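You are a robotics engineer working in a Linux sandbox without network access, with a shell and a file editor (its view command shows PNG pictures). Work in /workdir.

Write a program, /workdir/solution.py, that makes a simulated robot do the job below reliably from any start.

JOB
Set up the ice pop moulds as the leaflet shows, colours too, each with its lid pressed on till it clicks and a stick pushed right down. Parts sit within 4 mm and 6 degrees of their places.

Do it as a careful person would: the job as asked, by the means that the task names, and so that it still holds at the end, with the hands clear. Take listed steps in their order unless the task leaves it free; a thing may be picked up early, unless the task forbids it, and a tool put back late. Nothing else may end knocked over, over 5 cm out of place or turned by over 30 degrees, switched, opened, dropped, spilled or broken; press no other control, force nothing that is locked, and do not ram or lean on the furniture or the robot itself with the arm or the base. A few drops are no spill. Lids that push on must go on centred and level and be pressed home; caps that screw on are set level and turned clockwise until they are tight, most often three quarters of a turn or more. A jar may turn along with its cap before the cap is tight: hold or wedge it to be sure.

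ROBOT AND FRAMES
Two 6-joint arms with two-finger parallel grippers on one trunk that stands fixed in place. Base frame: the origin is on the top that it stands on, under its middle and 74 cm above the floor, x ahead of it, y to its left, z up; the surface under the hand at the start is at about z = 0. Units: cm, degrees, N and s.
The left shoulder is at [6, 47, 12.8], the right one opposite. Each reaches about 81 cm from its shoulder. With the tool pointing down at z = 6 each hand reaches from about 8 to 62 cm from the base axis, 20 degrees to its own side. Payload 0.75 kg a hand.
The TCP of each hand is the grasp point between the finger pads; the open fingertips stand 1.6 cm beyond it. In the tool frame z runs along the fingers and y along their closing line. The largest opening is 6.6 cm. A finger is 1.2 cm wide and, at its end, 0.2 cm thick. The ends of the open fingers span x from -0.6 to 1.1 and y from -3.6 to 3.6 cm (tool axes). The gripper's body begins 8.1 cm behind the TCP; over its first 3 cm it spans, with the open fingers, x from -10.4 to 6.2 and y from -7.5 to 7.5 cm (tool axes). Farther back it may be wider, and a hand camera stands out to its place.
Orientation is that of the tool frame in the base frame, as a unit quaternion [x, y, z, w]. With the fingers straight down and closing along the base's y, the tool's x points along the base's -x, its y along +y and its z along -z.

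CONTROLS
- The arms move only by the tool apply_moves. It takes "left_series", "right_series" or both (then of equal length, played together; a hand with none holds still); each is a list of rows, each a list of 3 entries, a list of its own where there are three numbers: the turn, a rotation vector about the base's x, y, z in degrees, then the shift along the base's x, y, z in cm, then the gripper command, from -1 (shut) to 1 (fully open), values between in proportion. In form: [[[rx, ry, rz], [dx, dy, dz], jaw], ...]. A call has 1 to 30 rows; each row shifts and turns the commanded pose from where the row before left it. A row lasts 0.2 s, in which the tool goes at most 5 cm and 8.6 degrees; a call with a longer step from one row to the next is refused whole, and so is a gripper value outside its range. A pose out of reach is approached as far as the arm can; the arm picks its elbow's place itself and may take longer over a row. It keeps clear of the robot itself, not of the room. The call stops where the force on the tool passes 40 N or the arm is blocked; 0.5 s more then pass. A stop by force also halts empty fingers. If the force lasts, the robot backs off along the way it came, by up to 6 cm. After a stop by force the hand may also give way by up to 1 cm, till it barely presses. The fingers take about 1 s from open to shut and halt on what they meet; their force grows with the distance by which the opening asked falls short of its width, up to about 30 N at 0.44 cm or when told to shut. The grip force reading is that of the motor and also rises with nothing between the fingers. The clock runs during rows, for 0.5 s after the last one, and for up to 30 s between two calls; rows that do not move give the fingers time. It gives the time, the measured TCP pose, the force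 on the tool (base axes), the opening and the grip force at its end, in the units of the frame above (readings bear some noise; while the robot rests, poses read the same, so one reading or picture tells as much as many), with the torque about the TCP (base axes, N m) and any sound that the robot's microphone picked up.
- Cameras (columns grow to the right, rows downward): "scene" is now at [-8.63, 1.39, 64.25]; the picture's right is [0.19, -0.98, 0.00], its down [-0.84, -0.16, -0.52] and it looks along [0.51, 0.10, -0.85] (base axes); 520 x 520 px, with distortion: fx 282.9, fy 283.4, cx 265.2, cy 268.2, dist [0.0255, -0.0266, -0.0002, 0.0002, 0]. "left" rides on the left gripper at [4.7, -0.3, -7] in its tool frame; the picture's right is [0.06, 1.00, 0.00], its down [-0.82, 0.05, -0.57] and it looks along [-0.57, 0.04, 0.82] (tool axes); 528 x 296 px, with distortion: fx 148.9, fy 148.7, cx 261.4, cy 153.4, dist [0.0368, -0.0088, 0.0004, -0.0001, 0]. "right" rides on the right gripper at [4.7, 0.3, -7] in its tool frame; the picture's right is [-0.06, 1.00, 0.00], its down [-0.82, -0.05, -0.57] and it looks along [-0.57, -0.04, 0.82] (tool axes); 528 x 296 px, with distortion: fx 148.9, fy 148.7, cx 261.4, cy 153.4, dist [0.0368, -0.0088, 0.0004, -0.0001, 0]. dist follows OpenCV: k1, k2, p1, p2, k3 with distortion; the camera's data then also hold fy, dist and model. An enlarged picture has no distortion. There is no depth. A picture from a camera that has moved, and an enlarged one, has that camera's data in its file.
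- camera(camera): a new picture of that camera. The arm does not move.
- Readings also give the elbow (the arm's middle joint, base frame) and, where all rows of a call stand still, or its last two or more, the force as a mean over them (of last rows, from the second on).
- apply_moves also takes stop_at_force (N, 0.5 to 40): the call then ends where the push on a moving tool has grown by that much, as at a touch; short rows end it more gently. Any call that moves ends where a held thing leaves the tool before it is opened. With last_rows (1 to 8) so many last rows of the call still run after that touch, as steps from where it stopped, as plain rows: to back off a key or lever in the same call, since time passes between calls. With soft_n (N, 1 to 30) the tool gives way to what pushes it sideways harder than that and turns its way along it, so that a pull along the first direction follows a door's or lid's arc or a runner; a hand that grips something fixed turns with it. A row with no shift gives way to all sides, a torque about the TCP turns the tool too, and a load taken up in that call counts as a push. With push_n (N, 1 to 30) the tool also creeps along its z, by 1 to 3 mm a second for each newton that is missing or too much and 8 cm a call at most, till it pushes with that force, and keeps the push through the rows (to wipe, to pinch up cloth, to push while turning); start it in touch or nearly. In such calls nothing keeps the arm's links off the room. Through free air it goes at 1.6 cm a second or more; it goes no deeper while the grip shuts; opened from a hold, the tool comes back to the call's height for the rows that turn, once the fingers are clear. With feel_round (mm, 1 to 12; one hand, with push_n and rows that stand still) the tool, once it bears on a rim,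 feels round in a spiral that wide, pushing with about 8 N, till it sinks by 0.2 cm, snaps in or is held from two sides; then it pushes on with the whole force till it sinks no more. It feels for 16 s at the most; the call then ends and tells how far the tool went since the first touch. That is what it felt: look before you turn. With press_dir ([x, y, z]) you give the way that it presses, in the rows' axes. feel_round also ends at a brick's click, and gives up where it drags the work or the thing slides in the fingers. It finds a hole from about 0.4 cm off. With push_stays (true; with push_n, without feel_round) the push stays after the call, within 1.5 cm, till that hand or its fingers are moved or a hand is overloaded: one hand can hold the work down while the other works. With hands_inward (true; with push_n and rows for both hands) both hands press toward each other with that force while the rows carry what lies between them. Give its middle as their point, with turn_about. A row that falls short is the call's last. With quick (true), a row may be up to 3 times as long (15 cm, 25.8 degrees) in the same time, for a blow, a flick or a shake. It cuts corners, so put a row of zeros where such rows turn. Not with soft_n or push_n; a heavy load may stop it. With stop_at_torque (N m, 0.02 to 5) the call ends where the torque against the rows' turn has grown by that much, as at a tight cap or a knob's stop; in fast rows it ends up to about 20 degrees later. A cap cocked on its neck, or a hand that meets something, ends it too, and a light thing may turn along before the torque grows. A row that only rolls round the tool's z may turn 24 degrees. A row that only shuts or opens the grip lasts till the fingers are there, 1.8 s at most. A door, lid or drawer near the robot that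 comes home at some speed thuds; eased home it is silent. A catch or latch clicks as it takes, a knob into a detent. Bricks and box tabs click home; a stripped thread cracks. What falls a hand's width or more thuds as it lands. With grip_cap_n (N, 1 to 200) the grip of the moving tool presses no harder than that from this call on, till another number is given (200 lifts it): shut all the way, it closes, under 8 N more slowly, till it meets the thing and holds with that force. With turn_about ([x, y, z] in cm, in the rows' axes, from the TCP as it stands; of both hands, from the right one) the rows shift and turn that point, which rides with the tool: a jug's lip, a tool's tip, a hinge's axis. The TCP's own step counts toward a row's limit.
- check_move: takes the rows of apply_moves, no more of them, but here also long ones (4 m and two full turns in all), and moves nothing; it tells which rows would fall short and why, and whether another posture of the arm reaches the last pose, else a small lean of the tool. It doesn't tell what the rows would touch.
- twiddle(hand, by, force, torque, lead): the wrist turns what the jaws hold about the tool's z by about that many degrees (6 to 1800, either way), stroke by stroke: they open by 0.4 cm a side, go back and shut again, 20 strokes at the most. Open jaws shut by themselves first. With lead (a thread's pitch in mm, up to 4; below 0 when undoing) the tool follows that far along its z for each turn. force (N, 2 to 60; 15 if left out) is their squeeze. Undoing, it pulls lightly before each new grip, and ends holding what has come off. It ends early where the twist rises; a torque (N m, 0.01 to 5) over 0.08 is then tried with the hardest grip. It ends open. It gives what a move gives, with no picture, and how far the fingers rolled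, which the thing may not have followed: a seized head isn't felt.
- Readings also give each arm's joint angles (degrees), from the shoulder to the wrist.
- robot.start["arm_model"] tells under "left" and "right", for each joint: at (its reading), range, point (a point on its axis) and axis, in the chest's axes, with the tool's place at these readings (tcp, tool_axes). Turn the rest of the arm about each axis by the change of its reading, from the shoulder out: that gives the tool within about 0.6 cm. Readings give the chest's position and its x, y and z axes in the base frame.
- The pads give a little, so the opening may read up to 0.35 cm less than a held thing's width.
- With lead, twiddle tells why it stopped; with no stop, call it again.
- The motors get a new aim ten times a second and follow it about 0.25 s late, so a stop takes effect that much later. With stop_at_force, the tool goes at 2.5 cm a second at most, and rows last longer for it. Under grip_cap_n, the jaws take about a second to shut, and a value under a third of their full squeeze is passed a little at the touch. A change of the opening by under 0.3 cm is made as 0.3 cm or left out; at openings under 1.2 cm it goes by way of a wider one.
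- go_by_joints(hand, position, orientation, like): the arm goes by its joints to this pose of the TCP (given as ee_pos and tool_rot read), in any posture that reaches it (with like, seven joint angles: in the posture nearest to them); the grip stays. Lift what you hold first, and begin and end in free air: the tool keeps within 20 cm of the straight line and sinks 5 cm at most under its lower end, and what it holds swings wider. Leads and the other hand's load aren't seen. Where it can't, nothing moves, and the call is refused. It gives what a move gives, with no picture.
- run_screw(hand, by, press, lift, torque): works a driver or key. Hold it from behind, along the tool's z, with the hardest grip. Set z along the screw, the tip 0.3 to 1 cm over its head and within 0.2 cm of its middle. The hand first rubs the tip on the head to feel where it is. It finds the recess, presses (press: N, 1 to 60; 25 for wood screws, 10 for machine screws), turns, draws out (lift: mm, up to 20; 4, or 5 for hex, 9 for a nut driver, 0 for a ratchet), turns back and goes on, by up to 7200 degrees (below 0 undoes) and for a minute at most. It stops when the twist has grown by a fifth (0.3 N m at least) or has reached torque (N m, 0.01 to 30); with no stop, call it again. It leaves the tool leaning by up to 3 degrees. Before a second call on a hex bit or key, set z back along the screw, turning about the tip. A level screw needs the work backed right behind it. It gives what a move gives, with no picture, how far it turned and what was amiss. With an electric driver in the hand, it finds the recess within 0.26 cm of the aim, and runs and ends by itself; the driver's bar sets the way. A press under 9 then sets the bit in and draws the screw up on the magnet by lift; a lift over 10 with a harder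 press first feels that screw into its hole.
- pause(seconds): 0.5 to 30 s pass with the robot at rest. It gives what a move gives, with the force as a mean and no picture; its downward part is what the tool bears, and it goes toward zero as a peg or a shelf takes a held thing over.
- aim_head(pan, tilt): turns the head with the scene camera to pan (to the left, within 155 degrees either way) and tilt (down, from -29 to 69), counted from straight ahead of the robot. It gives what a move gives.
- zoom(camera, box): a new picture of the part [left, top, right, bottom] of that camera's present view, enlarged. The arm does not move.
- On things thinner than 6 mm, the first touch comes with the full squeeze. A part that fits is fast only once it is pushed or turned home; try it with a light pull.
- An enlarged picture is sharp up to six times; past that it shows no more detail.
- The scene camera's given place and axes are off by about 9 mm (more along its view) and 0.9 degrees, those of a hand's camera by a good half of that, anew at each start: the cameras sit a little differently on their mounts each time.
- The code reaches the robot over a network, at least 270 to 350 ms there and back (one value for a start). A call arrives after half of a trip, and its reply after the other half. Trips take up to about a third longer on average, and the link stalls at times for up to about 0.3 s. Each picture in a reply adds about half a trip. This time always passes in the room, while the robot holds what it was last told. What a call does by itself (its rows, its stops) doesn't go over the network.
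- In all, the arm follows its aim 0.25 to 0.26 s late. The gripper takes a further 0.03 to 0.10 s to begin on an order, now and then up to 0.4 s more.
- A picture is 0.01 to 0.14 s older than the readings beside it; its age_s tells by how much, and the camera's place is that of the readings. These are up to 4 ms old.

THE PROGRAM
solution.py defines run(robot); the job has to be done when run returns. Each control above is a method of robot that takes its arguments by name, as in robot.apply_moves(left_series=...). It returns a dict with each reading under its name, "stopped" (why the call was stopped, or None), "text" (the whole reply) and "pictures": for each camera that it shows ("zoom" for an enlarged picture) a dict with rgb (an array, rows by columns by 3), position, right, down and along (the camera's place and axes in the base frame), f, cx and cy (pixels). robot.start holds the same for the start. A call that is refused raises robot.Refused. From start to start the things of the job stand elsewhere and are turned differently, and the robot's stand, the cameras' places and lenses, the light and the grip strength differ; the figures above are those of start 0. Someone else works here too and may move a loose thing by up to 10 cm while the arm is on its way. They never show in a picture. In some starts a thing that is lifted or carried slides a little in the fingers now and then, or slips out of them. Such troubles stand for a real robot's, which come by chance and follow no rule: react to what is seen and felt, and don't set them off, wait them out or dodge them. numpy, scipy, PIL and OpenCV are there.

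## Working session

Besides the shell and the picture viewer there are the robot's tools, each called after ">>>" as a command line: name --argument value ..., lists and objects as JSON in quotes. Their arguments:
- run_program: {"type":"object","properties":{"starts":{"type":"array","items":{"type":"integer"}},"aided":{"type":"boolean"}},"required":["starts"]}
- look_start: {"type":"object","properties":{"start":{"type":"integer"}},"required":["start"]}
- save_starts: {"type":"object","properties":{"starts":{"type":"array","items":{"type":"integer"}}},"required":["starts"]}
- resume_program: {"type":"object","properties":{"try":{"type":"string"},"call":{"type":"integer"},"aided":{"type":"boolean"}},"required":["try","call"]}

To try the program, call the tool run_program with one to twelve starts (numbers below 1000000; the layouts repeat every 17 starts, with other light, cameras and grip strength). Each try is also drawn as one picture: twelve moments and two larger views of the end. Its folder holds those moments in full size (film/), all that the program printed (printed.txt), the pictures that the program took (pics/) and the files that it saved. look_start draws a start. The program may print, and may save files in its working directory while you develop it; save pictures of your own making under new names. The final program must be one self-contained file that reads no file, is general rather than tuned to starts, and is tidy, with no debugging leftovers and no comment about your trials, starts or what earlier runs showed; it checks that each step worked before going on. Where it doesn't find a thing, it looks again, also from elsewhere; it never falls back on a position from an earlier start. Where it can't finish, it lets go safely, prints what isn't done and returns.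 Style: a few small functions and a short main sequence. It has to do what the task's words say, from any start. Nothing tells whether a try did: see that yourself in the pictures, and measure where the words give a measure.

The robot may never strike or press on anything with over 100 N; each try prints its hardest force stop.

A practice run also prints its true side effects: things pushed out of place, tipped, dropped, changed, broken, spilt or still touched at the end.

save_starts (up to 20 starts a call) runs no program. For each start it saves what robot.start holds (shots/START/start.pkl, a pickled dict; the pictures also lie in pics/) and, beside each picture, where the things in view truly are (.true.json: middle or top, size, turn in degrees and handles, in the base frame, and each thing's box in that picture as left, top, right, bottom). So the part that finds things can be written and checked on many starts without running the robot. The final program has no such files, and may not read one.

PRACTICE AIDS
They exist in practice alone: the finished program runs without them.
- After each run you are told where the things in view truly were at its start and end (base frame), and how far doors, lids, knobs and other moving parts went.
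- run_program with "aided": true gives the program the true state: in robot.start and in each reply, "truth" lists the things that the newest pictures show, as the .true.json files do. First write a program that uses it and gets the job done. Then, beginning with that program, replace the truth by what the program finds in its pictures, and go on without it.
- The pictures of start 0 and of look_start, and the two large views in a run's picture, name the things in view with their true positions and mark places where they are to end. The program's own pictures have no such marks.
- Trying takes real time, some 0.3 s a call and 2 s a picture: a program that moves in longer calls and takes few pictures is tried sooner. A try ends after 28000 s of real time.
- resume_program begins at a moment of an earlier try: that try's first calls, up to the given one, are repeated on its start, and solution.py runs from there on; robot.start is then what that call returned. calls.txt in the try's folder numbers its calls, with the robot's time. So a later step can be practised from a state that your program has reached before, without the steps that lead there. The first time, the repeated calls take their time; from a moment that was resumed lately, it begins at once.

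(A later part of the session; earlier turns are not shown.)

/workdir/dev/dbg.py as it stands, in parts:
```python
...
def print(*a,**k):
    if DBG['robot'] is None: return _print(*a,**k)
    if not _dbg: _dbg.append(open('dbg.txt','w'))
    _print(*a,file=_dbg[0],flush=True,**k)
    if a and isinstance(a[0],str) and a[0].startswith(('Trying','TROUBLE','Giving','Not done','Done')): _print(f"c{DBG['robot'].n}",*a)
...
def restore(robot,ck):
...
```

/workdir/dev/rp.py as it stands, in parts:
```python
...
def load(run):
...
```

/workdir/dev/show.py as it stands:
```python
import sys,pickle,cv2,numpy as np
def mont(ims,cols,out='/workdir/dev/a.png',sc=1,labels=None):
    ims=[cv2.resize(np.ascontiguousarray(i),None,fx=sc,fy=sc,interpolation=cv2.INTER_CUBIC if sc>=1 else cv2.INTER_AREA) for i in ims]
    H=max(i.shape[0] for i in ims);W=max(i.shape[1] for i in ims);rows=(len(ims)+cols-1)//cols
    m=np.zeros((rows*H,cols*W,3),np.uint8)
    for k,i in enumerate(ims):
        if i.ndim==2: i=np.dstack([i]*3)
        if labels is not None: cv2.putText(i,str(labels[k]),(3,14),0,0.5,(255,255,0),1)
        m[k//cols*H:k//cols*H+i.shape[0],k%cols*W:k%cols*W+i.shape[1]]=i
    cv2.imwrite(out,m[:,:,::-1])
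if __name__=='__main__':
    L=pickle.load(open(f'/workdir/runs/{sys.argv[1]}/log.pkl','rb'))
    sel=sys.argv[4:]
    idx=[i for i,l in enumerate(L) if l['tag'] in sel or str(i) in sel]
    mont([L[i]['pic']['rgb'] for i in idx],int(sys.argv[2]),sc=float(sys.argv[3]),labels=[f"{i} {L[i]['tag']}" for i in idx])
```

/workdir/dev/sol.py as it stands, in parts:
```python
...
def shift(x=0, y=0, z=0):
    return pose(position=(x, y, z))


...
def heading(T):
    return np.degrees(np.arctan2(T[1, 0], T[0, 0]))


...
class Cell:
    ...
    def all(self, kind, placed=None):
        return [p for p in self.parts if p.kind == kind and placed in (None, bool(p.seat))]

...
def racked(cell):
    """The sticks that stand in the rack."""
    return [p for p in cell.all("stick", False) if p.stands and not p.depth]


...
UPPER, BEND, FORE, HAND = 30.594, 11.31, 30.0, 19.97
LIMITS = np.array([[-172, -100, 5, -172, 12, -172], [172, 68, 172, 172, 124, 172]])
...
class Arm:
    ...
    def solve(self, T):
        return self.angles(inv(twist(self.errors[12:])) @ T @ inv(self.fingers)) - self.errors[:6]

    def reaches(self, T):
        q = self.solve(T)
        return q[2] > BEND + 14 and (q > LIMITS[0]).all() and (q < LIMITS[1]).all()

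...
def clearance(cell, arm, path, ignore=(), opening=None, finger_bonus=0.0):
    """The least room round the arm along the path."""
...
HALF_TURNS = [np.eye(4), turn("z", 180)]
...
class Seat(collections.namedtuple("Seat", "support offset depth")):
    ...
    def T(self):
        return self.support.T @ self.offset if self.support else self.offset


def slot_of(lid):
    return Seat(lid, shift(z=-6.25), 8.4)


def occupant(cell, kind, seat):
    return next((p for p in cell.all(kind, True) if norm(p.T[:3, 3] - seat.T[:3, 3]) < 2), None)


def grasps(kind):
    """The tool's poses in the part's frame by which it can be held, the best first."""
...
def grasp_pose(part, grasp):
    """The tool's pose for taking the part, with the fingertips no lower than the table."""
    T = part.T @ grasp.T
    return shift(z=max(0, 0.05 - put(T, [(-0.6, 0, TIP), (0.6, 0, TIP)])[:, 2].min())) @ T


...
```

>>> run_program --starts '[206,210,215,220]' --aided true

```text
start 206: the program ran to its end; ended at 1126 s after 597 calls; force stops 0; side effects: none; picture: runs/022_start206/film.png
truly, at the start (base frame, cm): ice pop mould stand middle [16.1, 11.8, 3.1], turned 89.0 degrees; mould holder middle [53.9, -2.5, 1.2], turned -180.0 degrees; pink ice pop mould middle [23.9, 29.4, 3.6], turned 79.0 degrees; yellow ice pop mould middle [28.2, 15.8, 3.6], turned -91.0 degrees; green ice pop mould middle [42.9, 28.0, 3.6], turned 32.0 degrees; green ice pop mould middle [29.8, 33.1, 3.6], turned -20.0 degrees; pink ice pop mould middle [31.2, 43.4, 3.6], turned -57.0 degrees; yellow ice pop mould middle [39.3, 11.9, 3.6], turned -115.0 degrees; ice pop stick middle [45.3, -18.1, 6.3], turned -59.0 degrees; ice pop stick middle [47.2, -20.9, 6.3], turned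 -59.0 degrees; ice pop stick middle [48.9, -23.9, 6.3], turned -59.0 degrees; ice pop stick middle [50.5, -26.9, 6.3], turned -59.0 degrees; ice pop stick middle [52.4, -29.7, 6.3], turned -59.0 degrees; ice pop stick middle [54.1, -32.7, 6.3], turned -59.0 degrees; mould lid middle [21.5, -6.3, 1.1], turned 115.0 degrees; mould lid middle [26.4, -22.8, 1.1], turned 70.0 degrees
truly, at the end (base frame, cm): ice pop mould stand middle [16.0, 11.4, 3.1], turned 89.0 degrees; mould holder middle [16.0, 11.4, 6.2], turned -91.0 degrees; pink ice pop mould middle [12.5, 11.3, 4.4], turned 89.0 degrees; yellow ice pop mould middle [12.5, 4.6, 4.4], turned 89.0 degrees; green ice pop mould middle [19.3, 4.4, 4.4], turned -92.0 degrees; green ice pop mould middle [12.7, 18.3, 4.4], turned -91.0 degrees; pink ice pop mould middle [19.6, 18.1, 4.4], turned 88.0 degrees; yellow ice pop mould middle [19.3, 11.3, 4.4], turned -90.0 degrees; ice pop stick middle [12.5, 4.5, 6.9], turned -91.0 degrees; ice pop stick middle [12.7, 18.3, 6.9], turned 88.0 degrees; ice pop stick middle [19.3, 4.3, 6.9], turned -90.0 degrees; ice pop stick middle [12.5, 11.3, 6.9], turned -90.0 degrees; ice pop stick middle [19.6, 18.2, 6.9], turned -92.0 degrees; ice pop stick middle [19.3, 11.2, 6.9], turned -90.0 degrees; mould lid middle [12.7, 18.3, 8.5], turned 88.0 degrees; mould lid middle [12.5, 11.3, 8.5], turned 89.0 degrees
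c597 Done: six moulds stand in the holder with lids and sticks.

start 210: the program ran to its end; ended at 1311 s after 720 calls; force stops 0; side effects: none; picture: runs/022_start210/film.png
truly, at the start (base frame, cm): ice pop mould stand middle [29.9, 18.8, 3.1], turned -131.0 degrees; mould holder middle [57.4, 9.2, 1.2], turned -10.0 degrees; pink ice pop mould middle [18.1, 65.8, 3.6], turned 25.0 degrees; yellow ice pop mould middle [23.8, 42.0, 3.6], turned 97.0 degrees; green ice pop mould middle [30.6, 43.8, 3.6], turned 126.0 degrees; green ice pop mould middle [37.7, 44.3, 3.6], turned -162.0 degrees; pink ice pop mould middle [31.9, 50.4, 3.6], turned -83.0 degrees; yellow ice pop mould middle [39.6, 37.6, 3.6], turned -10.0 degrees; ice pop stick middle [51.8, -4.5, 6.3], turned -96.0 degrees; ice pop stick middle [51.7, -7.9, 6.3], turned -96.0 degrees; ice pop stick middle [51.3, -11.2, 6.3], turned -96.0 degrees; ice pop stick middle [50.7, -14.6, 6.3], turned -96.0 degrees; ice pop stick middle [50.6, -18.0, 6.3], turned -96.0 degrees; ice pop stick middle [50.2, -21.4, 6.3], turned -96.0 degrees; mould lid middle [14.7, -5.5, 1.1], turned -108.0 degrees; mould lid middle [20.8, -9.5, 1.1], turned -116.0 degrees
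truly, at the end (base frame, cm): ice pop mould stand middle [29.9, 18.7, 3.1], turned -131.0 degrees; mould holder middle [29.9, 18.8, 6.2], turned 49.0 degrees; pink ice pop mould middle [27.3, 21.2, 4.4], turned 49.0 degrees; yellow ice pop mould middle [32.5, 16.7, 4.4], turned 49.0 degrees; green ice pop mould middle [28.1, 11.3, 4.4], turned -131.0 degrees; green ice pop mould middle [31.7, 26.3, 4.4], turned 49.0 degrees; pink ice pop mould middle [37.0, 21.8, 4.4], turned 49.0 degrees; yellow ice pop mould middle [22.8, 15.9, 4.4], turned 50.0 degrees; ice pop stick middle [32.5, 16.7, 6.9], turned -130.0 degrees; ice pop stick middle [51.0, -8.1, 6.3], turned -99.0 degrees; ice pop stick middle [50.4, -11.4, 6.3], turned -99.0 degrees; ice pop stick middle [27.3, 21.2, 6.9], turned -129.0 degrees; ice pop stick middle [37.0, 21.9, 6.9], turned 49.0 degrees; ice pop stick middle [31.7, 26.4, 6.9], turned 49.0 degrees; mould lid middle [31.7, 26.3, 8.5], turned 49.0 degrees; mould lid middle [27.3, 21.2, 8.5], turned -130.0 degrees
c618 Trying again: the wood stick is not where it was.
c636 Trying again: the wood stick is not where it was.
c651 Trying again: the wood stick is not where it was.
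c698 Trying again: no hand can bring the wood stick to its place.
c706 Trying again: no hand can bring the wood stick to its place.
c712 Trying again: no hand can bring the wood stick to its place.
c718 Trying again: no hand can bring the wood stick to its place.
c720 Not done: 2 of 6 sticks.
c720 TROUBLE too many recoveries

start 215: the program ran to its end; ended at 1144 s after 624 calls; force stops 0; side effects: none; picture: runs/022_start215/film.png
truly, at the start (base frame, cm): ice pop mould stand middle [28.2, 1.4, 3.1], turned -155.0 degrees; mould holder middle [60.5, -9.0, 1.2], turned 156.0 degrees; pink ice pop mould middle [14.5, 36.0, 3.6], turned 141.0 degrees; yellow ice pop mould middle [14.2, 18.0, 3.6], turned -91.0 degrees; green ice pop mould middle [23.1, 32.8, 3.6], turned 155.0 degrees; green ice pop mould middle [25.2, 18.4, 3.6], turned -112.0 degrees; pink ice pop mould middle [31.5, 36.9, 3.6], turned 37.0 degrees; yellow ice pop mould middle [40.7, 22.2, 3.6], turned -101.0 degrees; ice pop stick middle [49.7, -25.7, 6.3], turned -94.0 degrees; ice pop stick middle [49.8, -29.1, 6.3], turned -94.0 degrees; ice pop stick middle [49.5, -32.5, 6.3], turned -94.0 degrees; ice pop stick middle [49.1, -35.9, 6.3], turned -94.0 degrees; ice pop stick middle [49.1, -39.3, 6.3], turned -94.0 degrees; ice pop stick middle [48.9, -42.7, 6.3], turned -94.0 degrees; mould lid middle [22.2, -27.7, 1.1], turned 17.0 degrees; mould lid middle [28.0, -38.1, 1.1], turned -94.0 degrees
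truly, at the end (base frame, cm): ice pop mould stand middle [28.2, 1.4, 3.1], turned -155.0 degrees; mould holder middle [28.2, 1.5, 6.2], turned -155.0 degrees; pink ice pop mould middle [26.7, 4.5, 4.4], turned 26.0 degrees; yellow ice pop mould middle [20.6, 1.6, 4.4], turned 25.0 degrees; green ice pop mould middle [32.9, 7.5, 4.4], turned -155.0 degrees; green ice pop mould middle [23.4, -4.6, 4.4], turned -154.0 degrees; pink ice pop mould middle [35.8, 1.3, 4.4], turned 25.0 degrees; yellow ice pop mould middle [29.5, -1.7, 4.4], turned -155.0 degrees; ice pop stick middle [23.4, -4.7, 6.9], turned -154.0 degrees; ice pop stick middle [20.7, 1.6, 6.9], turned -154.0 degrees; ice pop stick middle [29.5, -1.7, 6.9], turned -155.0 degrees; ice pop stick middle [26.7, 4.4, 6.9], turned -154.0 degrees; ice pop stick middle [35.8, 1.3, 6.9], turned -155.0 degrees; ice pop stick middle [32.9, 7.6, 6.9], turned -155.0 degrees; mould lid middle [26.7, 4.5, 8.5], turned 26.0 degrees; mould lid middle [35.8, 1.3, 8.5], turned -155.0 degrees
c624 Done: six moulds stand in the holder with lids and sticks.

start 220: the program ran to its end; ended at 1305 s after 677 calls; force stops 0; side effects: none; picture: runs/022_start220/film.png
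truly, at the start (base frame, cm): ice pop mould stand middle [23.3, -2.7, 3.1], turned -6.0 degrees; mould holder middle [55.5, -20.7, 1.2], turned -60.0 degrees; pink ice pop mould middle [20.3, 17.7, 3.6], turned 163.0 degrees; yellow ice pop mould middle [33.2, 9.0, 3.6], turned -20.0 degrees; green ice pop mould middle [29.9, 14.9, 3.6], turned 163.0 degrees; green ice pop mould middle [43.1, 10.0, 3.6], turned 88.0 degrees; pink ice pop mould middle [31.2, 23.2, 3.6], turned 8.0 degrees; yellow ice pop mould middle [36.8, -14.2, 3.6], turned -3.0 degrees; ice pop stick middle [49.9, -38.6, 6.3], turned -81.0 degrees; ice pop stick middle [50.7, -41.9, 6.3], turned -81.0 degrees; ice pop stick middle [51.2, -45.3, 6.3], turned -81.0 degrees; ice pop stick middle [51.5, -48.7, 6.3], turned -81.0 degrees; ice pop stick middle [52.3, -52.0, 6.3], turned -81.0 degrees; ice pop stick middle [52.9, -55.3, 6.3], turned -81.0 degrees; mould lid middle [35.7, -28.0, 1.1], turned -108.0 degrees; mould lid middle [29.8, -46.3, 1.1], turned -62.0 degrees
truly, at the end (base frame, cm): ice pop mould stand middle [23.3, -2.7, 3.1], turned -6.0 degrees; mould holder middle [23.3, -2.7, 6.2], turned -6.0 degrees; pink ice pop mould middle [16.8, 1.3, 4.4], turned -6.0 degrees; yellow ice pop mould middle [23.7, 0.8, 4.4], turned -6.0 degrees; green ice pop mould middle [30.4, -0.1, 4.4], turned -6.0 degrees; green ice pop mould middle [16.0, -5.5, 4.4], turned -6.0 degrees; pink ice pop mould middle [22.8, -6.2, 4.4], turned 174.0 degrees; yellow ice pop mould middle [29.6, -6.8, 4.4], turned -6.0 degrees; ice pop stick middle [16.0, -5.5, 6.9], turned 175.0 degrees; ice pop stick middle [22.7, -6.3, 6.9], turned -6.0 degrees; ice pop stick middle [16.8, 1.3, 6.9], turned 174.0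 degrees; ice pop stick middle [23.6, 0.8, 6.9], turned 174.0 degrees; mould lid middle [30.4, -0.1, 8.5], turned 174.0 degrees; mould lid middle [29.6, -6.8, 8.5], turned 174.0 degrees; mould lid middle [16.0, -5.5, 8.5], turned 174.0 degrees; mould lid middle [16.8, 1.3, 8.5], turned 174.0 degrees
c417 Trying again: the fingers missed the white lid.
c445 Trying again: the fingers missed the white lid.
c677 Done: six moulds stand in the holder with lids and sticks.
```

View /workdir/runs/022_start206/film.png

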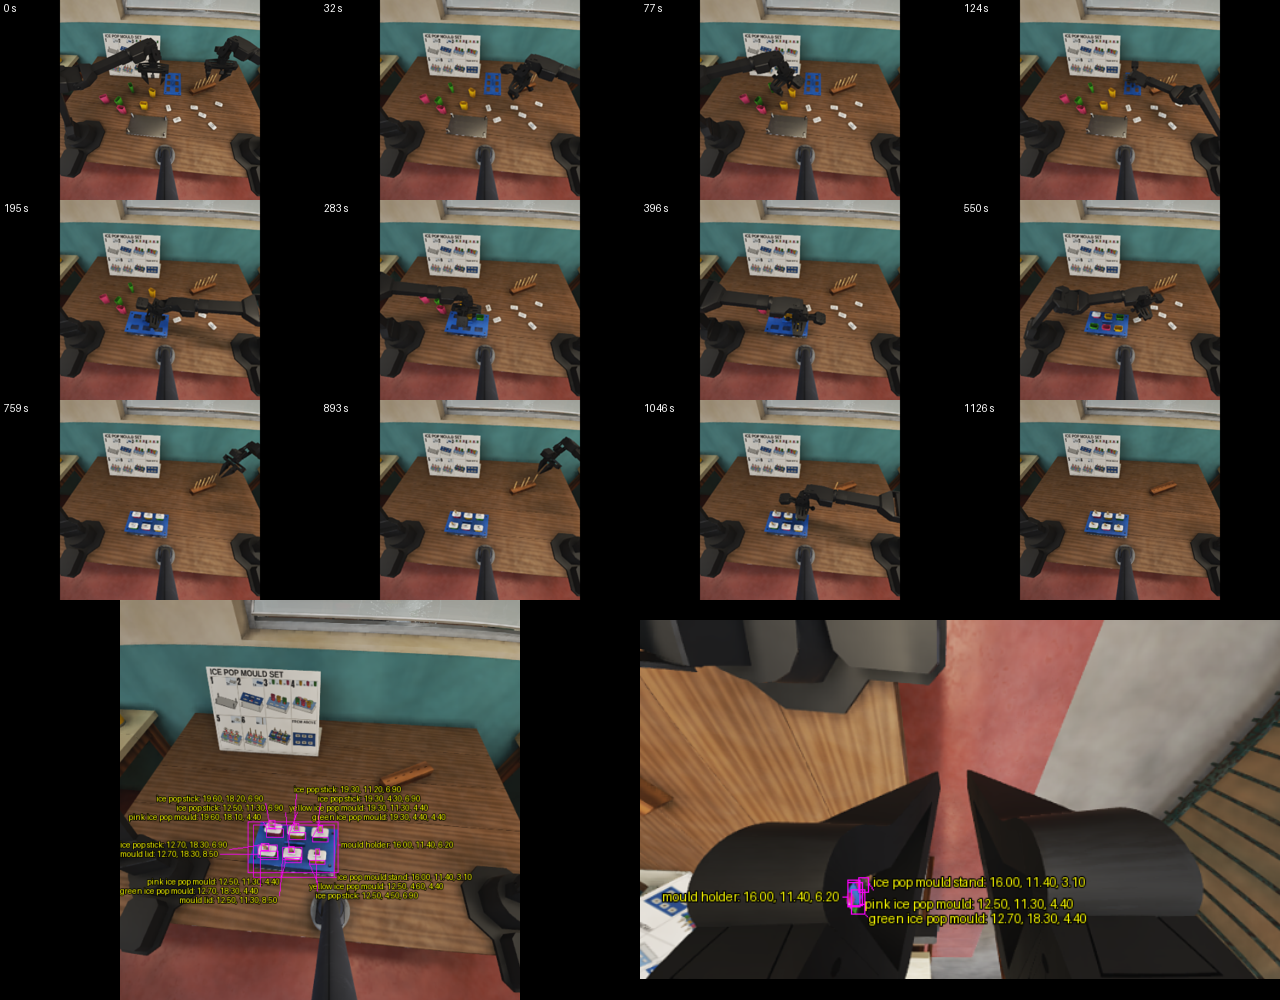

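```bash
cd /workdir/runs/022_start210; grep -n "CARRY\|Trying\|plan" dbg.txt | tail -32; sed -n '/CARRY wood stick c 5[89]/,$p' dbg.txt | tail -90 | cut -c1-170
```

```text
218:plan white lid left 0.0 1.3 0.0 yellow mould
234:CARRY white lid c 368 t 640.2
235:plan white lid right 1.6 1.3 1.44 yellow mould
251:CARRY white lid c 393 t 695.9
252:plan white lid right 0.94 1.3 0.64 green mould
269:CARRY wood stick c 421 t 751.2
270:plan wood stick right 4.84 0.2 1.44 white lid
294:CARRY wood stick c 453 t 807.5
295:plan wood stick left 0.0 0.2 0.0 white lid
319:CARRY wood stick c 486 t 871.9
320:plan wood stick right 4.85 0.2 1.44 white lid
344:CARRY wood stick c 518 t 935.3
345:plan wood stick left 0.0 0.2 0.0 white lid
369:CARRY wood stick c 549 t 997.1
370:plan wood stick right 4.8 0.2 1.44 white lid
394:CARRY wood stick c 580 t 1059.2
395:plan wood stick left 0.0 0.2 0.0 white lid
419:CARRY wood stick c 612 t 1118.1
420:plan wood stick right 3.97 0.2 3.44 white lid
423:Trying again: the wood stick is not where it was.
430:CARRY wood stick c 631 t 1154.7
431:plan wood stick right 3.97 0.2 3.44 white lid
434:Trying again: the wood stick is not where it was.
441:CARRY wood stick c 648 t 1190.1
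442:plan wood stick right 3.97 0.2 3.44 white lid
444:Trying again: the wood stick is not where it was.
451:CARRY wood stick c 662 t 1222.5
452:plan wood stick right 3.99 0.2 3.24 white lid
478:Trying again: no hand can bring the wood stick to its place.
483:Trying again: no hand can bring the wood stick to its place.
488:Trying again: no hand can bring the wood stick to its place.
493:Trying again: no hand can bring the wood stick to its place.
   side 0.98 138
   fit#170 c597 stickx1 ok 0.96 n 250 tries 1 [ 0.06  0.01 -0.05 -0.08  0.01  0.81]
   over [ 0.1   0.1   8.76 -0.1   0.02  0.03]
   down 6.9 True [-0.05  0.12  7.08 -0.09  0.29 -0.23] [ 0.1 -0.6  1.7]
   down 6.299999999999999 True [ 0.13  0.17  6.38  0.06 -0.17 -0.27] [ 0.1 -0.6  0.9]
   down 4.3 True [ 0.01  0.07  4.21  0.01  0.01 -0.  ] [-0.2 -0.8  1. ]
   down 2.3 True [ 0.01  0.1   2.3  -0.04 -0.06 -0.02] [ 0.1 -0.6  1.1]
   down 0.3 True [-0.06  0.03  0.27  0.02  0.09  0.  ] [-0.3 -0.9  1.2]
   home [-0.03  0.17 -0.15  0.28  0.1  -0.02]
   fit#171 c612 holderx16 ok 0.77 n 377 tries 1 [-0.03  0.02  0.   -0.35  0.1  -0.03]
   fit#172 c612 stickx1 ok 1.00 n 40 tries 1 [ 0.05 -0.02 -0.04  0.26  0.07 -0.34]
   inspect True [ 0.05 -0.02 -0.04  0.26  0.07 -0.34]
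CARRY wood stick c 612 t 1118.1
plan wood stick right 3.97 0.2 3.44 white lid
   fit#173 c616 stickx1 ok 0.68 n 38 tries 11 [ 0.94  1.49  0.01 -6.01 -2.82  5.47]
   fit#174 c618 stickx1 FAILED 0.00 n 16 tries 11 [0. 0. 0. 0. 0. 0.]
Trying again: the wood stick is not where it was.
   group blue holder [ 0.04 -0.09 -0.01 -0.05 -0.07  0.25]
   group wood row [-0.14  0.83 -0.   -0.    0.   -3.72]
   still there wood stick 0.12 94
   still there wood stick 0.95 127
   still there wood stick 0.96 125
   stock {'holder': 1, 'leaflet': 1, 'stand': 1, 'mould': 6, 'lid': 6, 'rack': 1, 'stick': 6} missing []
CARRY wood stick c 631 t 1154.7
plan wood stick right 3.97 0.2 3.44 white lid
   fit#175 c634 stickx1 ok 0.68 n 31 tries 11 [ 1.06  1.45  0.01 -5.98 -2.43  4.56]
   fit#176 c636 stickx1 FAILED 0.00 n 9 tries 11 [ 0.  0. -0. -0. -0. -0.]
Trying again: the wood stick is not where it was.
   group blue holder [ 0.04 -0.09 -0.01 -0.05 -0.07  0.25]
   group wood row None
   still there wood stick 0.09 119
   still there wood stick 0.95 125
   still there wood stick 0.63 89
   stock {'holder': 1, 'leaflet': 1, 'stand': 1, 'mould': 6, 'lid': 6, 'rack': 1, 'stick': 6} missing []
CARRY wood stick c 648 t 1190.1
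plan wood stick right 3.97 0.2 3.44 white lid
   fit#177 c651 stickx1 FAILED 0.00 n 16 tries 11 [0. 0. 0. 0. 0. 0.]
Trying again: the wood stick is not where it was.
   group blue holder [ 0.04 -0.09 -0.01 -0.05 -0.07  0.25]
   group wood row [ 0.05 -1.48 -0.   -0.    0.   12.27]
   still there wood stick 0.95 125
   still there wood stick 0.63 89
   still there wood stick 0.64 89
   stock {'holder': 1, 'leaflet': 1, 'stand': 1, 'mould': 6, 'lid': 6, 'rack': 1, 'stick': 6} missing []
CARRY wood stick c 662 t 1222.5
plan wood stick right 3.99 0.2 3.24 white lid
   fit#178 c665 stickx1 ok 0.80 n 138 tries 1 [-0.49  0.16 -0.02  0.82 -0.39 -3.64]
   fit#179 c667 stickx1 ok 0.84 n 172 tries 1 [-0.   -0.01 -0.01  0.12  0.1  -0.45]
   width 0.09 [-0.2 -0.6  3.8] [ 0.03 -0.09  0.11  0.25 -0.27  0.29]
   fit#180 c677 holderx17 ok 0.79 n 318 tries 1 [-0.06 -0.09  0.    0.16 -0.05  0.8 ]
   fit#181 c677 lidx1 FAILED 0.00 n 0 tries 11 [ 0. -0.  0. -0. -0. -0.]
   fit#182 c678 lidx1 ok 1.00 n 116 tries 1 [ 0.06  0.03  0.   -0.   -0.   -0.  ]
   side 0.81 77
   fit#183 c678 stickx1 ok 0.84 n 240 tries 1 [ 0.16  0.04 -0.19 -0.18  0.8   1.34]
   fit#184 c680 holderx17 ok 0.77 n 317 tries 1 [ 0.09  0.05 -0.08 -0.12  0.12 -0.42]
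   fit#185 c680 lidx1 ok 0.99 n 35 tries 1 [ 0.05  0.04  0.01 -0.   -0.01  0.12]
   fit#186 c681 lidx1 ok 1.00 n 108 tries 1 [-0.05 -0.1   0.    0.   -0.    0.  ]
   side 0.87 71
   fit#187 c681 stickx1 ok 0.89 n 239 tries 1 [-0.15  0.01  0.24 -0.52 -0.38  1.27]
   over [ 0.03  0.2   9.09  0.18 -0.22 -0.11]
   !! c 686 stopped in row 3 (right hand): the force on the tool changed by as much as was asked; the commanded pose now l None
   !! c 687 stopped in row 7 (right hand): the force on the tool changed by as much as was asked; the commanded pose now l None
   down 6.9 False [-0.04  0.12  6.87 -0.12  0.4   0.02] [ 0.3 -0.5  0. ]
   down 6.299999999999999 True [-0.03  0.09  6.33 -0.26  0.46  0.1 ] [1.5 4.8 1. ]
   down 4.3 True [ 0.    0.07  3.18 -0.21  0.42 -0.03] [ 3.9  8.  -0.1]
   down 2.3 True [-0.03  0.07  2.44 -0.18  0.35  0.19] [2.  8.2 0.7]
   down 0.3 True [-0.08  0.02  0.29  0.12 -0.03  0.01] [2.1 4.5 0.5]
   home [ 0.22  0.06 -0.01  0.51 -1.22 -0.21]
   fit#188 c698 holderx17 ok 0.74 n 442 tries 1 [-0.04 -0.    0.06  0.06  0.31  0.29]
   fit#189 c698 stickx1 ok 0.96 n 73 tries 1 [-0.    0.04 -0.03  0.49  0.23  0.54]
   inspect True [-0.    0.04 -0.03  0.49  0.23  0.54]
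Trying again: no hand can bring the wood stick to its place.
   group blue holder [ 0.06 -0.04  0.01 -0.   -0.01 -0.55]
   still there wood stick 0.61 87
   still there wood stick 0.61 87
   stock {'holder': 1, 'leaflet': 1, 'stand': 1, 'mould': 6, 'lid': 6, 'rack': 1, 'stick': 6} missing []
Trying again: no hand can bring the wood stick to its place.
   group blue holder [ 0.06 -0.04  0.01 -0.   -0.01 -0.55]
   still there wood stick 0.61 87
   still there wood stick 0.61 87
   stock {'holder': 1, 'leaflet': 1, 'stand': 1, 'mould': 6, 'lid': 6, 'rack': 1, 'stick': 6} missing []
Trying again: no hand can bring the wood stick to its place.
   group blue holder [ 0.06 -0.04  0.01 -0.   -0.01 -0.54]
   still there wood stick 0.61 87
   still there wood stick 0.61 87
   stock {'holder': 1, 'leaflet': 1, 'stand': 1, 'mould': 6, 'lid': 6, 'rack': 1, 'stick': 6} missing []
Trying again: no hand can bring the wood stick to its place.
Not done: 2 of 6 sticks.
TROUBLE too many recoveries
cpu 53.710340169999995
```

```bash
cd /workdir/dev; cat lf.py; python3 lf.py 3 1 022_210:173 022_210:174 022_210:175 022_210:177 022_210:178 022_210:179; cd ../runs/022_start210; grep -n "stickx1" dbg.txt | grep -v "n 2[0-9][0-9]" | cut -c1-150 | head -40; sed -n 1,24p dbg.txt | grep "rack\|stick"
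```

```text
import sys,cv2,glob
from show import mont
ims=[]
for a in sys.argv[3:]:
    run,*idx=a.split(':'); run=glob.glob(f'/workdir/runs/{run.replace("_","_start")}')[0]; fs=sorted(glob.glob(run+'/f???.jpg'))
    for i in idx or ['-1']:
        im=cv2.imread(fs[int(i)] if int(i)<0 else f'{run}/f{int(i):03d}.jpg')[:,:,::-1].copy(); cv2.putText(im,a.split(':')[0],(3,290),0,.5,(255,255,0),1); ims.append(im)
mont(ims,int(sys.argv[1]),sc=float(sys.argv[2]))
271:   fit#101 c423 stickx1 ok 0.87 n 120 tries 1 [-0.2   0.19 -0.    0.69  0.93 -0.76]
272:   fit#102 c425 stickx1 ok 0.85 n 135 tries 1 [-0.01  0.01  0.   -0.04  0.1   0.02]
292:   fit#112 c453 stickx1 ok 0.96 n 66 tries 1 [0.01 0.06 0.01 0.46 0.34 0.7 ]
296:   fit#113 c457 stickx1 ok 0.96 n 61 tries 1 [ 0.11 -0.14 -0.01 -0.41  0.46 -1.05]
297:   fit#114 c459 stickx1 ok 0.98 n 73 tries 1 [ 0.   -0.01 -0.    0.01  0.03 -0.18]
317:   fit#124 c486 stickx1 ok 0.97 n 38 tries 1 [ 0.07  0.03 -0.    0.19  0.54  0.8 ]
321:   fit#125 c489 stickx1 ok 0.84 n 112 tries 1 [-0.58  0.23 -0.01  0.22 -1.39 -1.44]
322:   fit#126 c491 stickx1 ok 0.83 n 127 tries 1 [-0.01 -0.   -0.01  0.14 -0.05 -0.3 ]
342:   fit#136 c518 stickx1 ok 0.96 n 65 tries 1 [ 0.01  0.05  0.06 -0.42 -0.07  0.35]
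346:   fit#137 c522 stickx1 ok 0.97 n 58 tries 1 [ 0.05 -0.12 -0.   -0.58  0.1  -0.9 ]
347:   fit#138 c524 stickx1 ok 0.95 n 70 tries 1 [ 0.01 -0.04 -0.   -0.07 -0.05 -0.23]
367:   fit#148 c549 stickx1 ok 0.94 n 36 tries 1 [-0.04  0.03 -0.17  0.37  0.14  0.69]
371:   fit#149 c552 stickx1 ok 0.91 n 123 tries 1 [-0.75  0.27 -0.01  1.13 -0.7  -1.98]
372:   fit#150 c554 stickx1 ok 0.85 n 132 tries 1 [-0.02  0.02 -0.01  0.07  0.08 -0.39]
392:   fit#160 c580 stickx1 ok 0.94 n 64 tries 1 [-0.01  0.05  0.04  0.36  0.19  0.3 ]
396:   fit#161 c584 stickx1 ok 0.99 n 60 tries 1 [ 0.12 -0.25 -0.   -0.4   0.52 -0.58]
397:   fit#162 c586 stickx1 ok 0.98 n 73 tries 1 [-0.   -0.   -0.   -0.14 -0.04 -0.08]
417:   fit#172 c612 stickx1 ok 1.00 n 40 tries 1 [ 0.05 -0.02 -0.04  0.26  0.07 -0.34]
421:   fit#173 c616 stickx1 ok 0.68 n 38 tries 11 [ 0.94  1.49  0.01 -6.01 -2.82  5.47]
422:   fit#174 c618 stickx1 FAILED 0.00 n 16 tries 11 [0. 0. 0. 0. 0. 0.]
432:   fit#175 c634 stickx1 ok 0.68 n 31 tries 11 [ 1.06  1.45  0.01 -5.98 -2.43  4.56]
433:   fit#176 c636 stickx1 FAILED 0.00 n 9 tries 11 [ 0.  0. -0. -0. -0. -0.]
443:   fit#177 c651 stickx1 FAILED 0.00 n 16 tries 11 [0. 0. 0. 0. 0. 0.]
453:   fit#178 c665 stickx1 ok 0.80 n 138 tries 1 [-0.49  0.16 -0.02  0.82 -0.39 -3.64]
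454:   fit#179 c667 stickx1 ok 0.84 n 172 tries 1 [-0.   -0.01 -0.01  0.12  0.1  -0.45]
476:   fit#189 c698 stickx1 ok 0.96 n 73 tries 1 [-0.    0.04 -0.03  0.49  0.23  0.54]
brown rack [ 51.72 -11.47   0.  ] 84.2
wood stick [ 50.87 -19.93   0.6 ] 84.2
wood stick [ 51.21 -16.55   0.6 ] 84.2
wood stick [ 51.55 -13.16   0.6 ] 84.2
wood stick [51.89 -9.78  0.6 ] 84.2
wood stick [52.23 -6.4   0.6 ] 84.2
wood stick [52.58 -3.02  0.6 ] 84.2
```

View /workdir/dev/a.png

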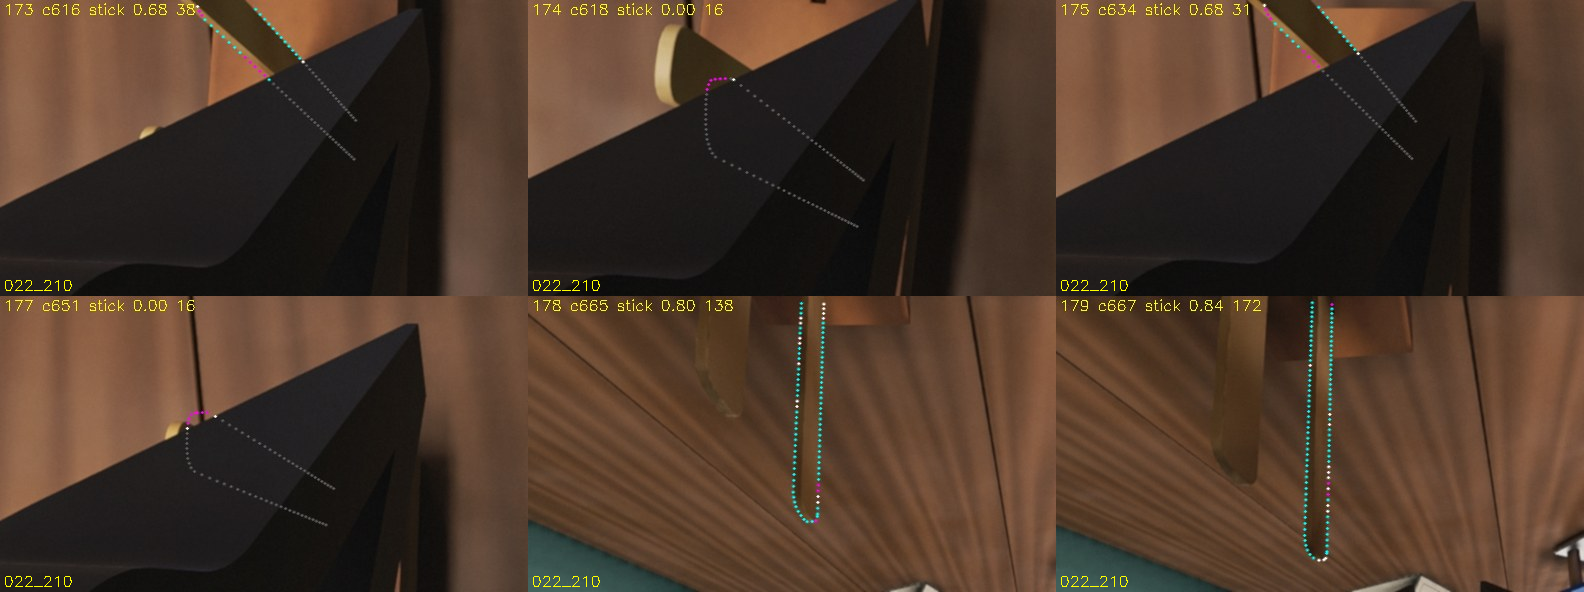

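```bash
cd /workdir/dev; cat > ckp.py <<'EOF'
from rp import *
import glob
class R: 
    def __init__(s,st): s.start=st
def ck(name,n=None):
    run=glob.glob('/workdir/runs/'+name.replace('_','_start'))[0]; C=pickle.load(open(run+'/ck.pkl','rb'))
    if n is None: return sorted(C)
    s=int(run.split('start')[1]); st=pickle.load(open(f'/workdir/shots/{s%17}/start.pkl','rb'))
    return restore(R(st),C[n])
def why(cell,arm,part,T,opening,rise):
    ends=[T,shift(z=rise)@T]
    if abs(T[2,1])>.4: return 'tilt'
    for i,e in enumerate(ends):
        q=arm.solve(e)
        if not arm.reaches(e): return 'far%d'%i if q[2]<=BEND+14 else 'lim%d'%np.argmax((q<LIMITS[0])|(q>LIMITS[1]))
    room=clearance(cell,arm,[arm.solve(e) for e in ends],[part],opening,.45).min()
    return 'r%.1f'%room if room<.4 else 'OK'
EOF
cat > t1.py <<'EOF'
from ckp import *
cell=ck('022_210',612); arm=cell.arms[1]
st=racked(cell); lids=[l for l in cell.all('lid',True) if not occupant(cell,'stick',slot_of(l))]
print([p.T[:2,3] for p in st],[l.T[:2,3] for l in lids])
for g in sorted(grasps('stick'),key=lambda g:(g.width,round(heading(g.T)),g.T[0,2]+g.T[1,2])):
    lean=np.degrees(np.arcsin(g.T[0,2]+g.T[1,2]))
    if round(lean)%10: continue
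    a=[why(cell,arm,p,grasp_pose(p,g),g.width+1.6,4) for p in st]
    b=[why(cell,arm,None,slot_of(l).T@f@g.T,g.width+1.4,10.4) for l in lids for f in HALF_TURNS]
    if 'OK' in a or 'OK' in b: print(g.width,round(heading(g.T)),round(lean),round(g.cost,1),a,b)
EOF
python3 t1.py
```

```text
[array([51.89, -9.78]), array([52.23, -6.4 ]), array([52.58, -3.02])] [array([32.49, 18.03]), array([28.12, 12.82]), array([22.75, 17.07])]
0.2 0 -60 5.8 ['far0', 'far0', 'far0'] ['far0', 'OK', 'OK', 'far0', 'far0', 'OK']
0.2 0 -50 4.0 ['far0', 'far0', 'far0'] ['far0', 'OK', 'OK', 'far0', 'far0', 'OK']
0.2 0 -40 2.6 ['far0', 'far0', 'far0'] ['far0', 'far1', 'OK', 'far0', 'far0', 'OK']
0.2 0 -30 1.4 ['far0', 'far0', 'far0'] ['far0', 'far0', 'OK', 'far0', 'far0', 'far1']
0.2 0 10 0.4 ['OK', 'far1', 'far0'] ['far0', 'far0', 'far0', 'far0', 'far0', 'far0']
0.2 0 20 0.8 ['OK', 'OK', 'far1'] ['far0', 'far0', 'far0', 'far1', 'far0', 'far0']
0.2 0 30 1.6 ['OK', 'OK', 'OK'] ['far0', 'far0', 'far0', 'OK', 'far1', 'far0']
0.2 0 40 2.8 ['OK', 'OK', 'OK'] ['far1', 'far0', 'far0', 'OK', 'OK', 'far0']
0.2 180 -40 2.8 ['far0', 'far0', 'far0'] ['far0', 'far1', 'OK', 'far0', 'far0', 'OK']
0.2 180 -30 1.6 ['far0', 'far0', 'far0'] ['far0', 'far0', 'OK', 'far0', 'far0', 'far1']
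0.2 180 10 0.2 ['OK', 'far0', 'far0'] ['far0', 'far0', 'far0', 'far0', 'far0', 'far0']
0.2 180 20 0.6 ['OK', 'OK', 'far1'] ['far0', 'far0', 'far0', 'far1', 'far0', 'far0']
0.2 180 30 1.4 ['OK', 'OK', 'OK'] ['far0', 'far0', 'far0', 'OK', 'far1', 'far0']
0.2 180 40 2.6 ['OK', 'OK', 'OK'] ['far1', 'far0', 'far0', 'OK', 'OK', 'far0']
0.2 180 50 4.0 ['OK', 'OK', 'OK'] ['OK', 'far0', 'far0', 'OK', 'OK', 'far0']
0.2 180 60 5.8 ['OK', 'OK', 'OK'] ['OK', 'far0', 'far0', 'OK', 'OK', 'far0']
1.0 -90 -40 3.8 ['OK', 'OK', 'OK'] ['far0', 'far0', 'far0', 'far0', 'far0', 'far0']
1.0 -90 -30 2.6 ['OK', 'OK', 'OK'] ['far0', 'far0', 'far0', 'far0', 'far0', 'far0']
1.0 -90 -20 1.8 ['OK', 'OK', 'far0'] ['far0', 'far0', 'far0', 'far0', 'far0', 'far0']
1.0 -90 -10 1.4 ['OK', 'far1', 'far0'] ['far0', 'far0', 'far0', 'far0', 'far0', 'far0']
1.0 90 -60 6.8 ['OK', 'OK', 'OK'] ['far0', 'far0', 'far1', 'far0', 'far0', 'far1']
1.0 90 -50 5.0 ['OK', 'OK', 'OK'] ['far0', 'far0', 'far1', 'far0', 'far0', 'far0']
1.0 90 -40 3.6 ['OK', 'OK', 'OK'] ['far0', 'far0', 'far0', 'far0', 'far0', 'far0']
1.0 90 -30 2.4 ['OK', 'OK', 'OK'] ['far0', 'far0', 'far0', 'far0', 'far0', 'far0']
1.0 90 -20 1.6 ['OK', 'OK', 'far0'] ['far0', 'far0', 'far0', 'far0', 'far0', 'far0']
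1.0 90 -10 1.2 ['OK', 'far0', 'far0'] ['far0', 'far0', 'far0', 'far0', 'far0', 'far0']
```

```bash
cd /workdir/dev; cat mv.py; python3 mv.py 022 021 017 2>&1 | tail -40; cd ../runs/022_start220; grep -n -B8 -A12 "Trying" dbg.txt | cut -c1-170
```

```text
import pickle,sys,glob,numpy as np
from numpy.linalg import norm
for run in [r for p in sys.argv[1:] for r in sorted(glob.glob(f'/workdir/runs/{p}*'))]:
    L=pickle.load(open(run+'/log.pkl','rb')); last=None
    for l in L:
        if not l['truth'] or l['cam']=='scene': continue
        if last is not None and last['cam']==l['cam'] and l['n']-last['n']<8:
            ee=np.array(l['state'][l['cam']+'_ee_pos']); e0=np.array(last['state'][l['cam']+'_ee_pos'])
            for t in last['truth']:
                c=np.array(t['centre'])
                if c[2]>3.7 or norm(c[:2]-ee[:2])>3 or l['state'][l['cam']+'_grip_force']>8 and l['state'][l['cam']+'_grip_width']<2.1 or 'stand' in t['name']: continue
                same=[u for u in l['truth'] if u['name']==t['name']]; 
                if same:
                    u=min(same,key=lambda u:norm(c[:2]-u['centre'][:2])); d=norm(c[:2]-u['centre'][:2])
                    if d>.6: print(run[-12:],last['n'],l['n'],t['name'],c,t['yaw'],'->',u['centre'],u['yaw'],u.get('tilt'),'ee z',e0[2],ee[2])
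        last=l
021_start103 62 64 mould holder [49.9  0.1  1.2] -89.0 -> [45.6, 4.6, 1.2] -89.0 0 ee z 7.94 5.72
244-   fit#88 c406 holderx12 ok 0.78 n 411 tries 1 [ 0.01 -0.1  -0.06  0.01 -0.16  0.25]
245-   fit#89 c406 lidx1 ok 0.99 n 161 tries 1 [ 0.02  0.2   0.04 -0.07  0.44  0.06]
246-   inspect True [ 0.02  0.2   0.04 -0.07  0.44  0.06]
247-CARRY white lid c 406 t 792.1
248-plan white lid right 1.09 1.3 1.0 green mould
249-   fit#90 c410 lidx1 ok 0.99 n 242 tries 1 [ 0.29 -0.1   0.18 -0.03  0.11  3.79]
250-   fit#91 c412 lidx1 ok 0.99 n 278 tries 1 [-0.01 -0.01 -0.02 -0.03  0.17  0.  ]
251-   width 0.0 [1.1 0.2 1.7] [-1.01 -0.03 -1.97  0.01  0.13  0.18]
252:Trying again: the fingers missed the white lid.
253-   group blue holder [-0.06 -0.14  0.04  0.06  0.04  0.02]
254-   group wood row [ 0.   -0.02 -0.    0.    0.   -0.  ]
255-   still there wood stick 0.94 112
256-   still there wood stick 0.95 110
257-   still there wood stick 0.94 110
258-   still there wood stick 0.95 110
259-   still there wood stick 0.95 110
260-   still there wood stick 0.94 108
261-   still there white lid 0.83 19
262-   stock {'holder': 1, 'leaflet': 1, 'stand': 1, 'mould': 6, 'lid': 6, 'rack': 1, 'stick': 6} missing []
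263-CARRY white lid c 435 t 847.0
264-plan white lid right 1.2 1.3 1.2 green mould
265-   fit#92 c438 lidx1 ok 1.00 n 174 tries 1 [ 0.02  0.17  0.02 -0.    0.01 -0.06]
266-   fit#93 c440 lidx1 ok 1.00 n 236 tries 1 [-0.02 -0.03  0.    0.    0.   -0.02]
267-   width 0.0 [0.2 0.  1.6] [ 0.66  0.02 -1.3   0.16  0.38 -0.17]
268:Trying again: the fingers missed the white lid.
269-   group blue holder [-0.06 -0.13  0.03  0.06  0.04  0.02]
270-   group wood row [ 0.   -0.02 -0.    0.    0.   -0.01]
271-   still there wood stick 0.95 112
272-   still there wood stick 0.96 110
273-   still there wood stick 0.94 110
274-   still there wood stick 0.95 110
275-   still there wood stick 0.95 110
276-   still there wood stick 0.93 108
277-   still there white lid 0.87 18
278-   stock {'holder': 1, 'leaflet': 1, 'stand': 1, 'mould': 6, 'lid': 6, 'rack': 1, 'stick': 6} missing []
279-CARRY white lid c 462 t 889.4
280-plan white lid right 1.56 1.95 1.56 green mould
```

```bash
cd /workdir/dev; cat > mvs.py <<'EOF'
import pickle,sys,glob,numpy as np
np.set_printoptions(precision=2,suppress=True,linewidth=200)
run=glob.glob('/workdir/runs/'+sys.argv[1].replace('_','_start'))[0]
for m in pickle.load(open(run+'/moves.pkl','rb')):
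    if int(sys.argv[2])<=m['n']<=int(sys.argv[3]): print(m['n'],m['arm'],m['opt'],m['rows'],m['sum'],'->',np.array(m['ee_pos']),m['force'],m['grip_width'],m['joint angles'],(m['stopped'] or '')[:60],m['heard'] or '')
EOF
python3 mvs.py 022_220 407 417;  python3 mvs.py 022_220 436 445; sed -n 408,417p ../runs/022_start220/calls.txt | cut -c1-250; grep "^white lid" ../runs/022_start220/dbg.txt
```

```text
407 right {} 30 [ 14.1  -25.11   5.45] -> [ 36.15 -29.6   19.96] [2.4, 2.6, 1.7] 2.97 [34.0, 1.2, 0.0, 94.4, -6.9, 89.4, -22.0]  
408 right {} 30 [ -7.58 -23.25  -0.45] -> [ 28.77 -52.95  19.99] [2.8, 0.0, 1.2] 2.97 [-4.9, -15.6, 0.0, 113.6, -11.6, 94.2, 67.5]  
409 right {} 29 [-14.83  -6.28 -12.66] -> [ 13.75 -59.34   7.7 ] [0.3, -0.5, 2.0] 2.97 [-37.4, -21.0, 0.0, 145.2, -15.4, 74.3, 147.9]  
411 right {} 2 [ 0.18 -0.2  -1.85] -> [ 13.86 -59.52   5.85] [-1.0, 0.1, 1.8] 2.97 [-36.4, -18.4, 0.0, 147.5, -16.8, 69.0, 148.0]  
413 right {'stop_at_force': 6} 5 [ 0.1   0.02 -2.23] -> [ 13.93 -59.53   5.18] [0.7, -0.7, 0.7] 2.97 [-36.0, -17.2, 0.0, 148.2, -17.3, 67.2, 148.7]  
414 right {} 3 [ 0.03  0.04 -2.26] -> [ 13.91 -59.52   5.17] [0.3, -0.3, 1.9] 2.97 [-36.0, -17.2, 0.0, 148.2, -17.3, 67.2, 148.7]  
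415 right {} 3 [ 0.06  0.03 -2.25] -> [ 13.9  -59.51   5.16] [0.6, -0.7, 1.3] 2.97 [-36.0, -17.2, 0.0, 148.3, -17.3, 67.1, 148.7]  
416 right {} 3 [ 0.07  0.02 -2.24] -> [ 13.89 -59.5    5.15] [-0.3, -0.3, 1.7] 2.97 [-36.0, -17.2, 0.0, 148.3, -17.3, 67.1, 148.7]  
417 right {'grip_cap_n': 200} 3 [0 0 0] -> [ 13.87 -59.51   5.14] [1.1, 0.2, 1.7] 0.0 [-36.0, -17.2, 0.0, 148.3, -17.4, 67.0, 148.6]  
436 right {} 30 [ 34.62 -16.43  -7.  ] -> [ 19.32 -55.54  18.5 ] [2.0, -0.2, 1.5] 2.89 [-15.1, -29.2, 0.0, 128.2, -14.0, 96.1, -29.0]  
437 right {} 8 [ -4.82  -3.91 -11.15] -> [ 14.35 -59.67   7.53] [-1.2, -1.0, 1.6] 2.89 [-36.1, -19.9, 0.0, 144.8, -16.1, 73.2, -33.8]  
439 right {} 2 [ 0.06  0.16 -1.89] -> [ 14.46 -59.52   5.63] [-0.1, -0.9, 1.6] 2.89 [-35.2, -17.0, 0.0, 146.9, -16.8, 68.5, -31.5]  
441 right {'stop_at_force': 6} 5 [-0.05  0.03 -2.19] -> [ 14.42 -59.57   4.25] [0.0, -0.6, 1.8] 2.89 [-35.1, -14.5, 0.0, 148.3, -17.5, 64.9, -30.5]  
442 right {} 2 [ 0.    0.09 -1.51] -> [ 14.4  -59.55   4.23] [-0.2, -0.9, 1.6] 2.89 [-35.1, -14.5, 0.0, 148.3, -17.5, 64.9, -30.3]  
443 right {} 2 [ 0.02  0.07 -1.49] -> [ 14.38 -59.54   4.22] [-0.5, -0.1, 1.3] 2.89 [-35.1, -14.5, 0.0, 148.4, -17.5, 64.9, -30.3]  
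444 right {} 2 [ 0.04  0.06 -1.48] -> [ 14.37 -59.53   4.21] [0.4, -0.2, 0.7] 2.89 [-35.1, -14.5, 0.0, 148.4, -17.5, 64.8, -30.3]  
445 right {'grip_cap_n': 200} 3 [0 0 0] -> [ 14.37 -59.49   4.2 ] [0.2, 0.0, 1.6] 0.0 [-34.9, -14.4, 0.0, 148.5, -17.7, 64.8, -29.9]  
408 807.4 s apply_moves
409 814.1 s apply_moves
410 814.5 s zoom
411 816.0 s apply_moves
412 816.4 s zoom
413 818.1 s apply_moves
414 819.2 s apply_moves
415 820.3 s apply_moves
416 821.4 s apply_moves
417 823.2 s apply_moves
white lid [ 34.01 -28.61   0.  ] 71.6
white lid [ 38.15 -63.66   0.  ] 41.6
white lid [ 38.07 -38.31   0.  ] 105.4
white lid [ 27.83 -46.91   0.  ] 117.0
white lid [ 24.57 -37.58   0.  ] 142.3
```

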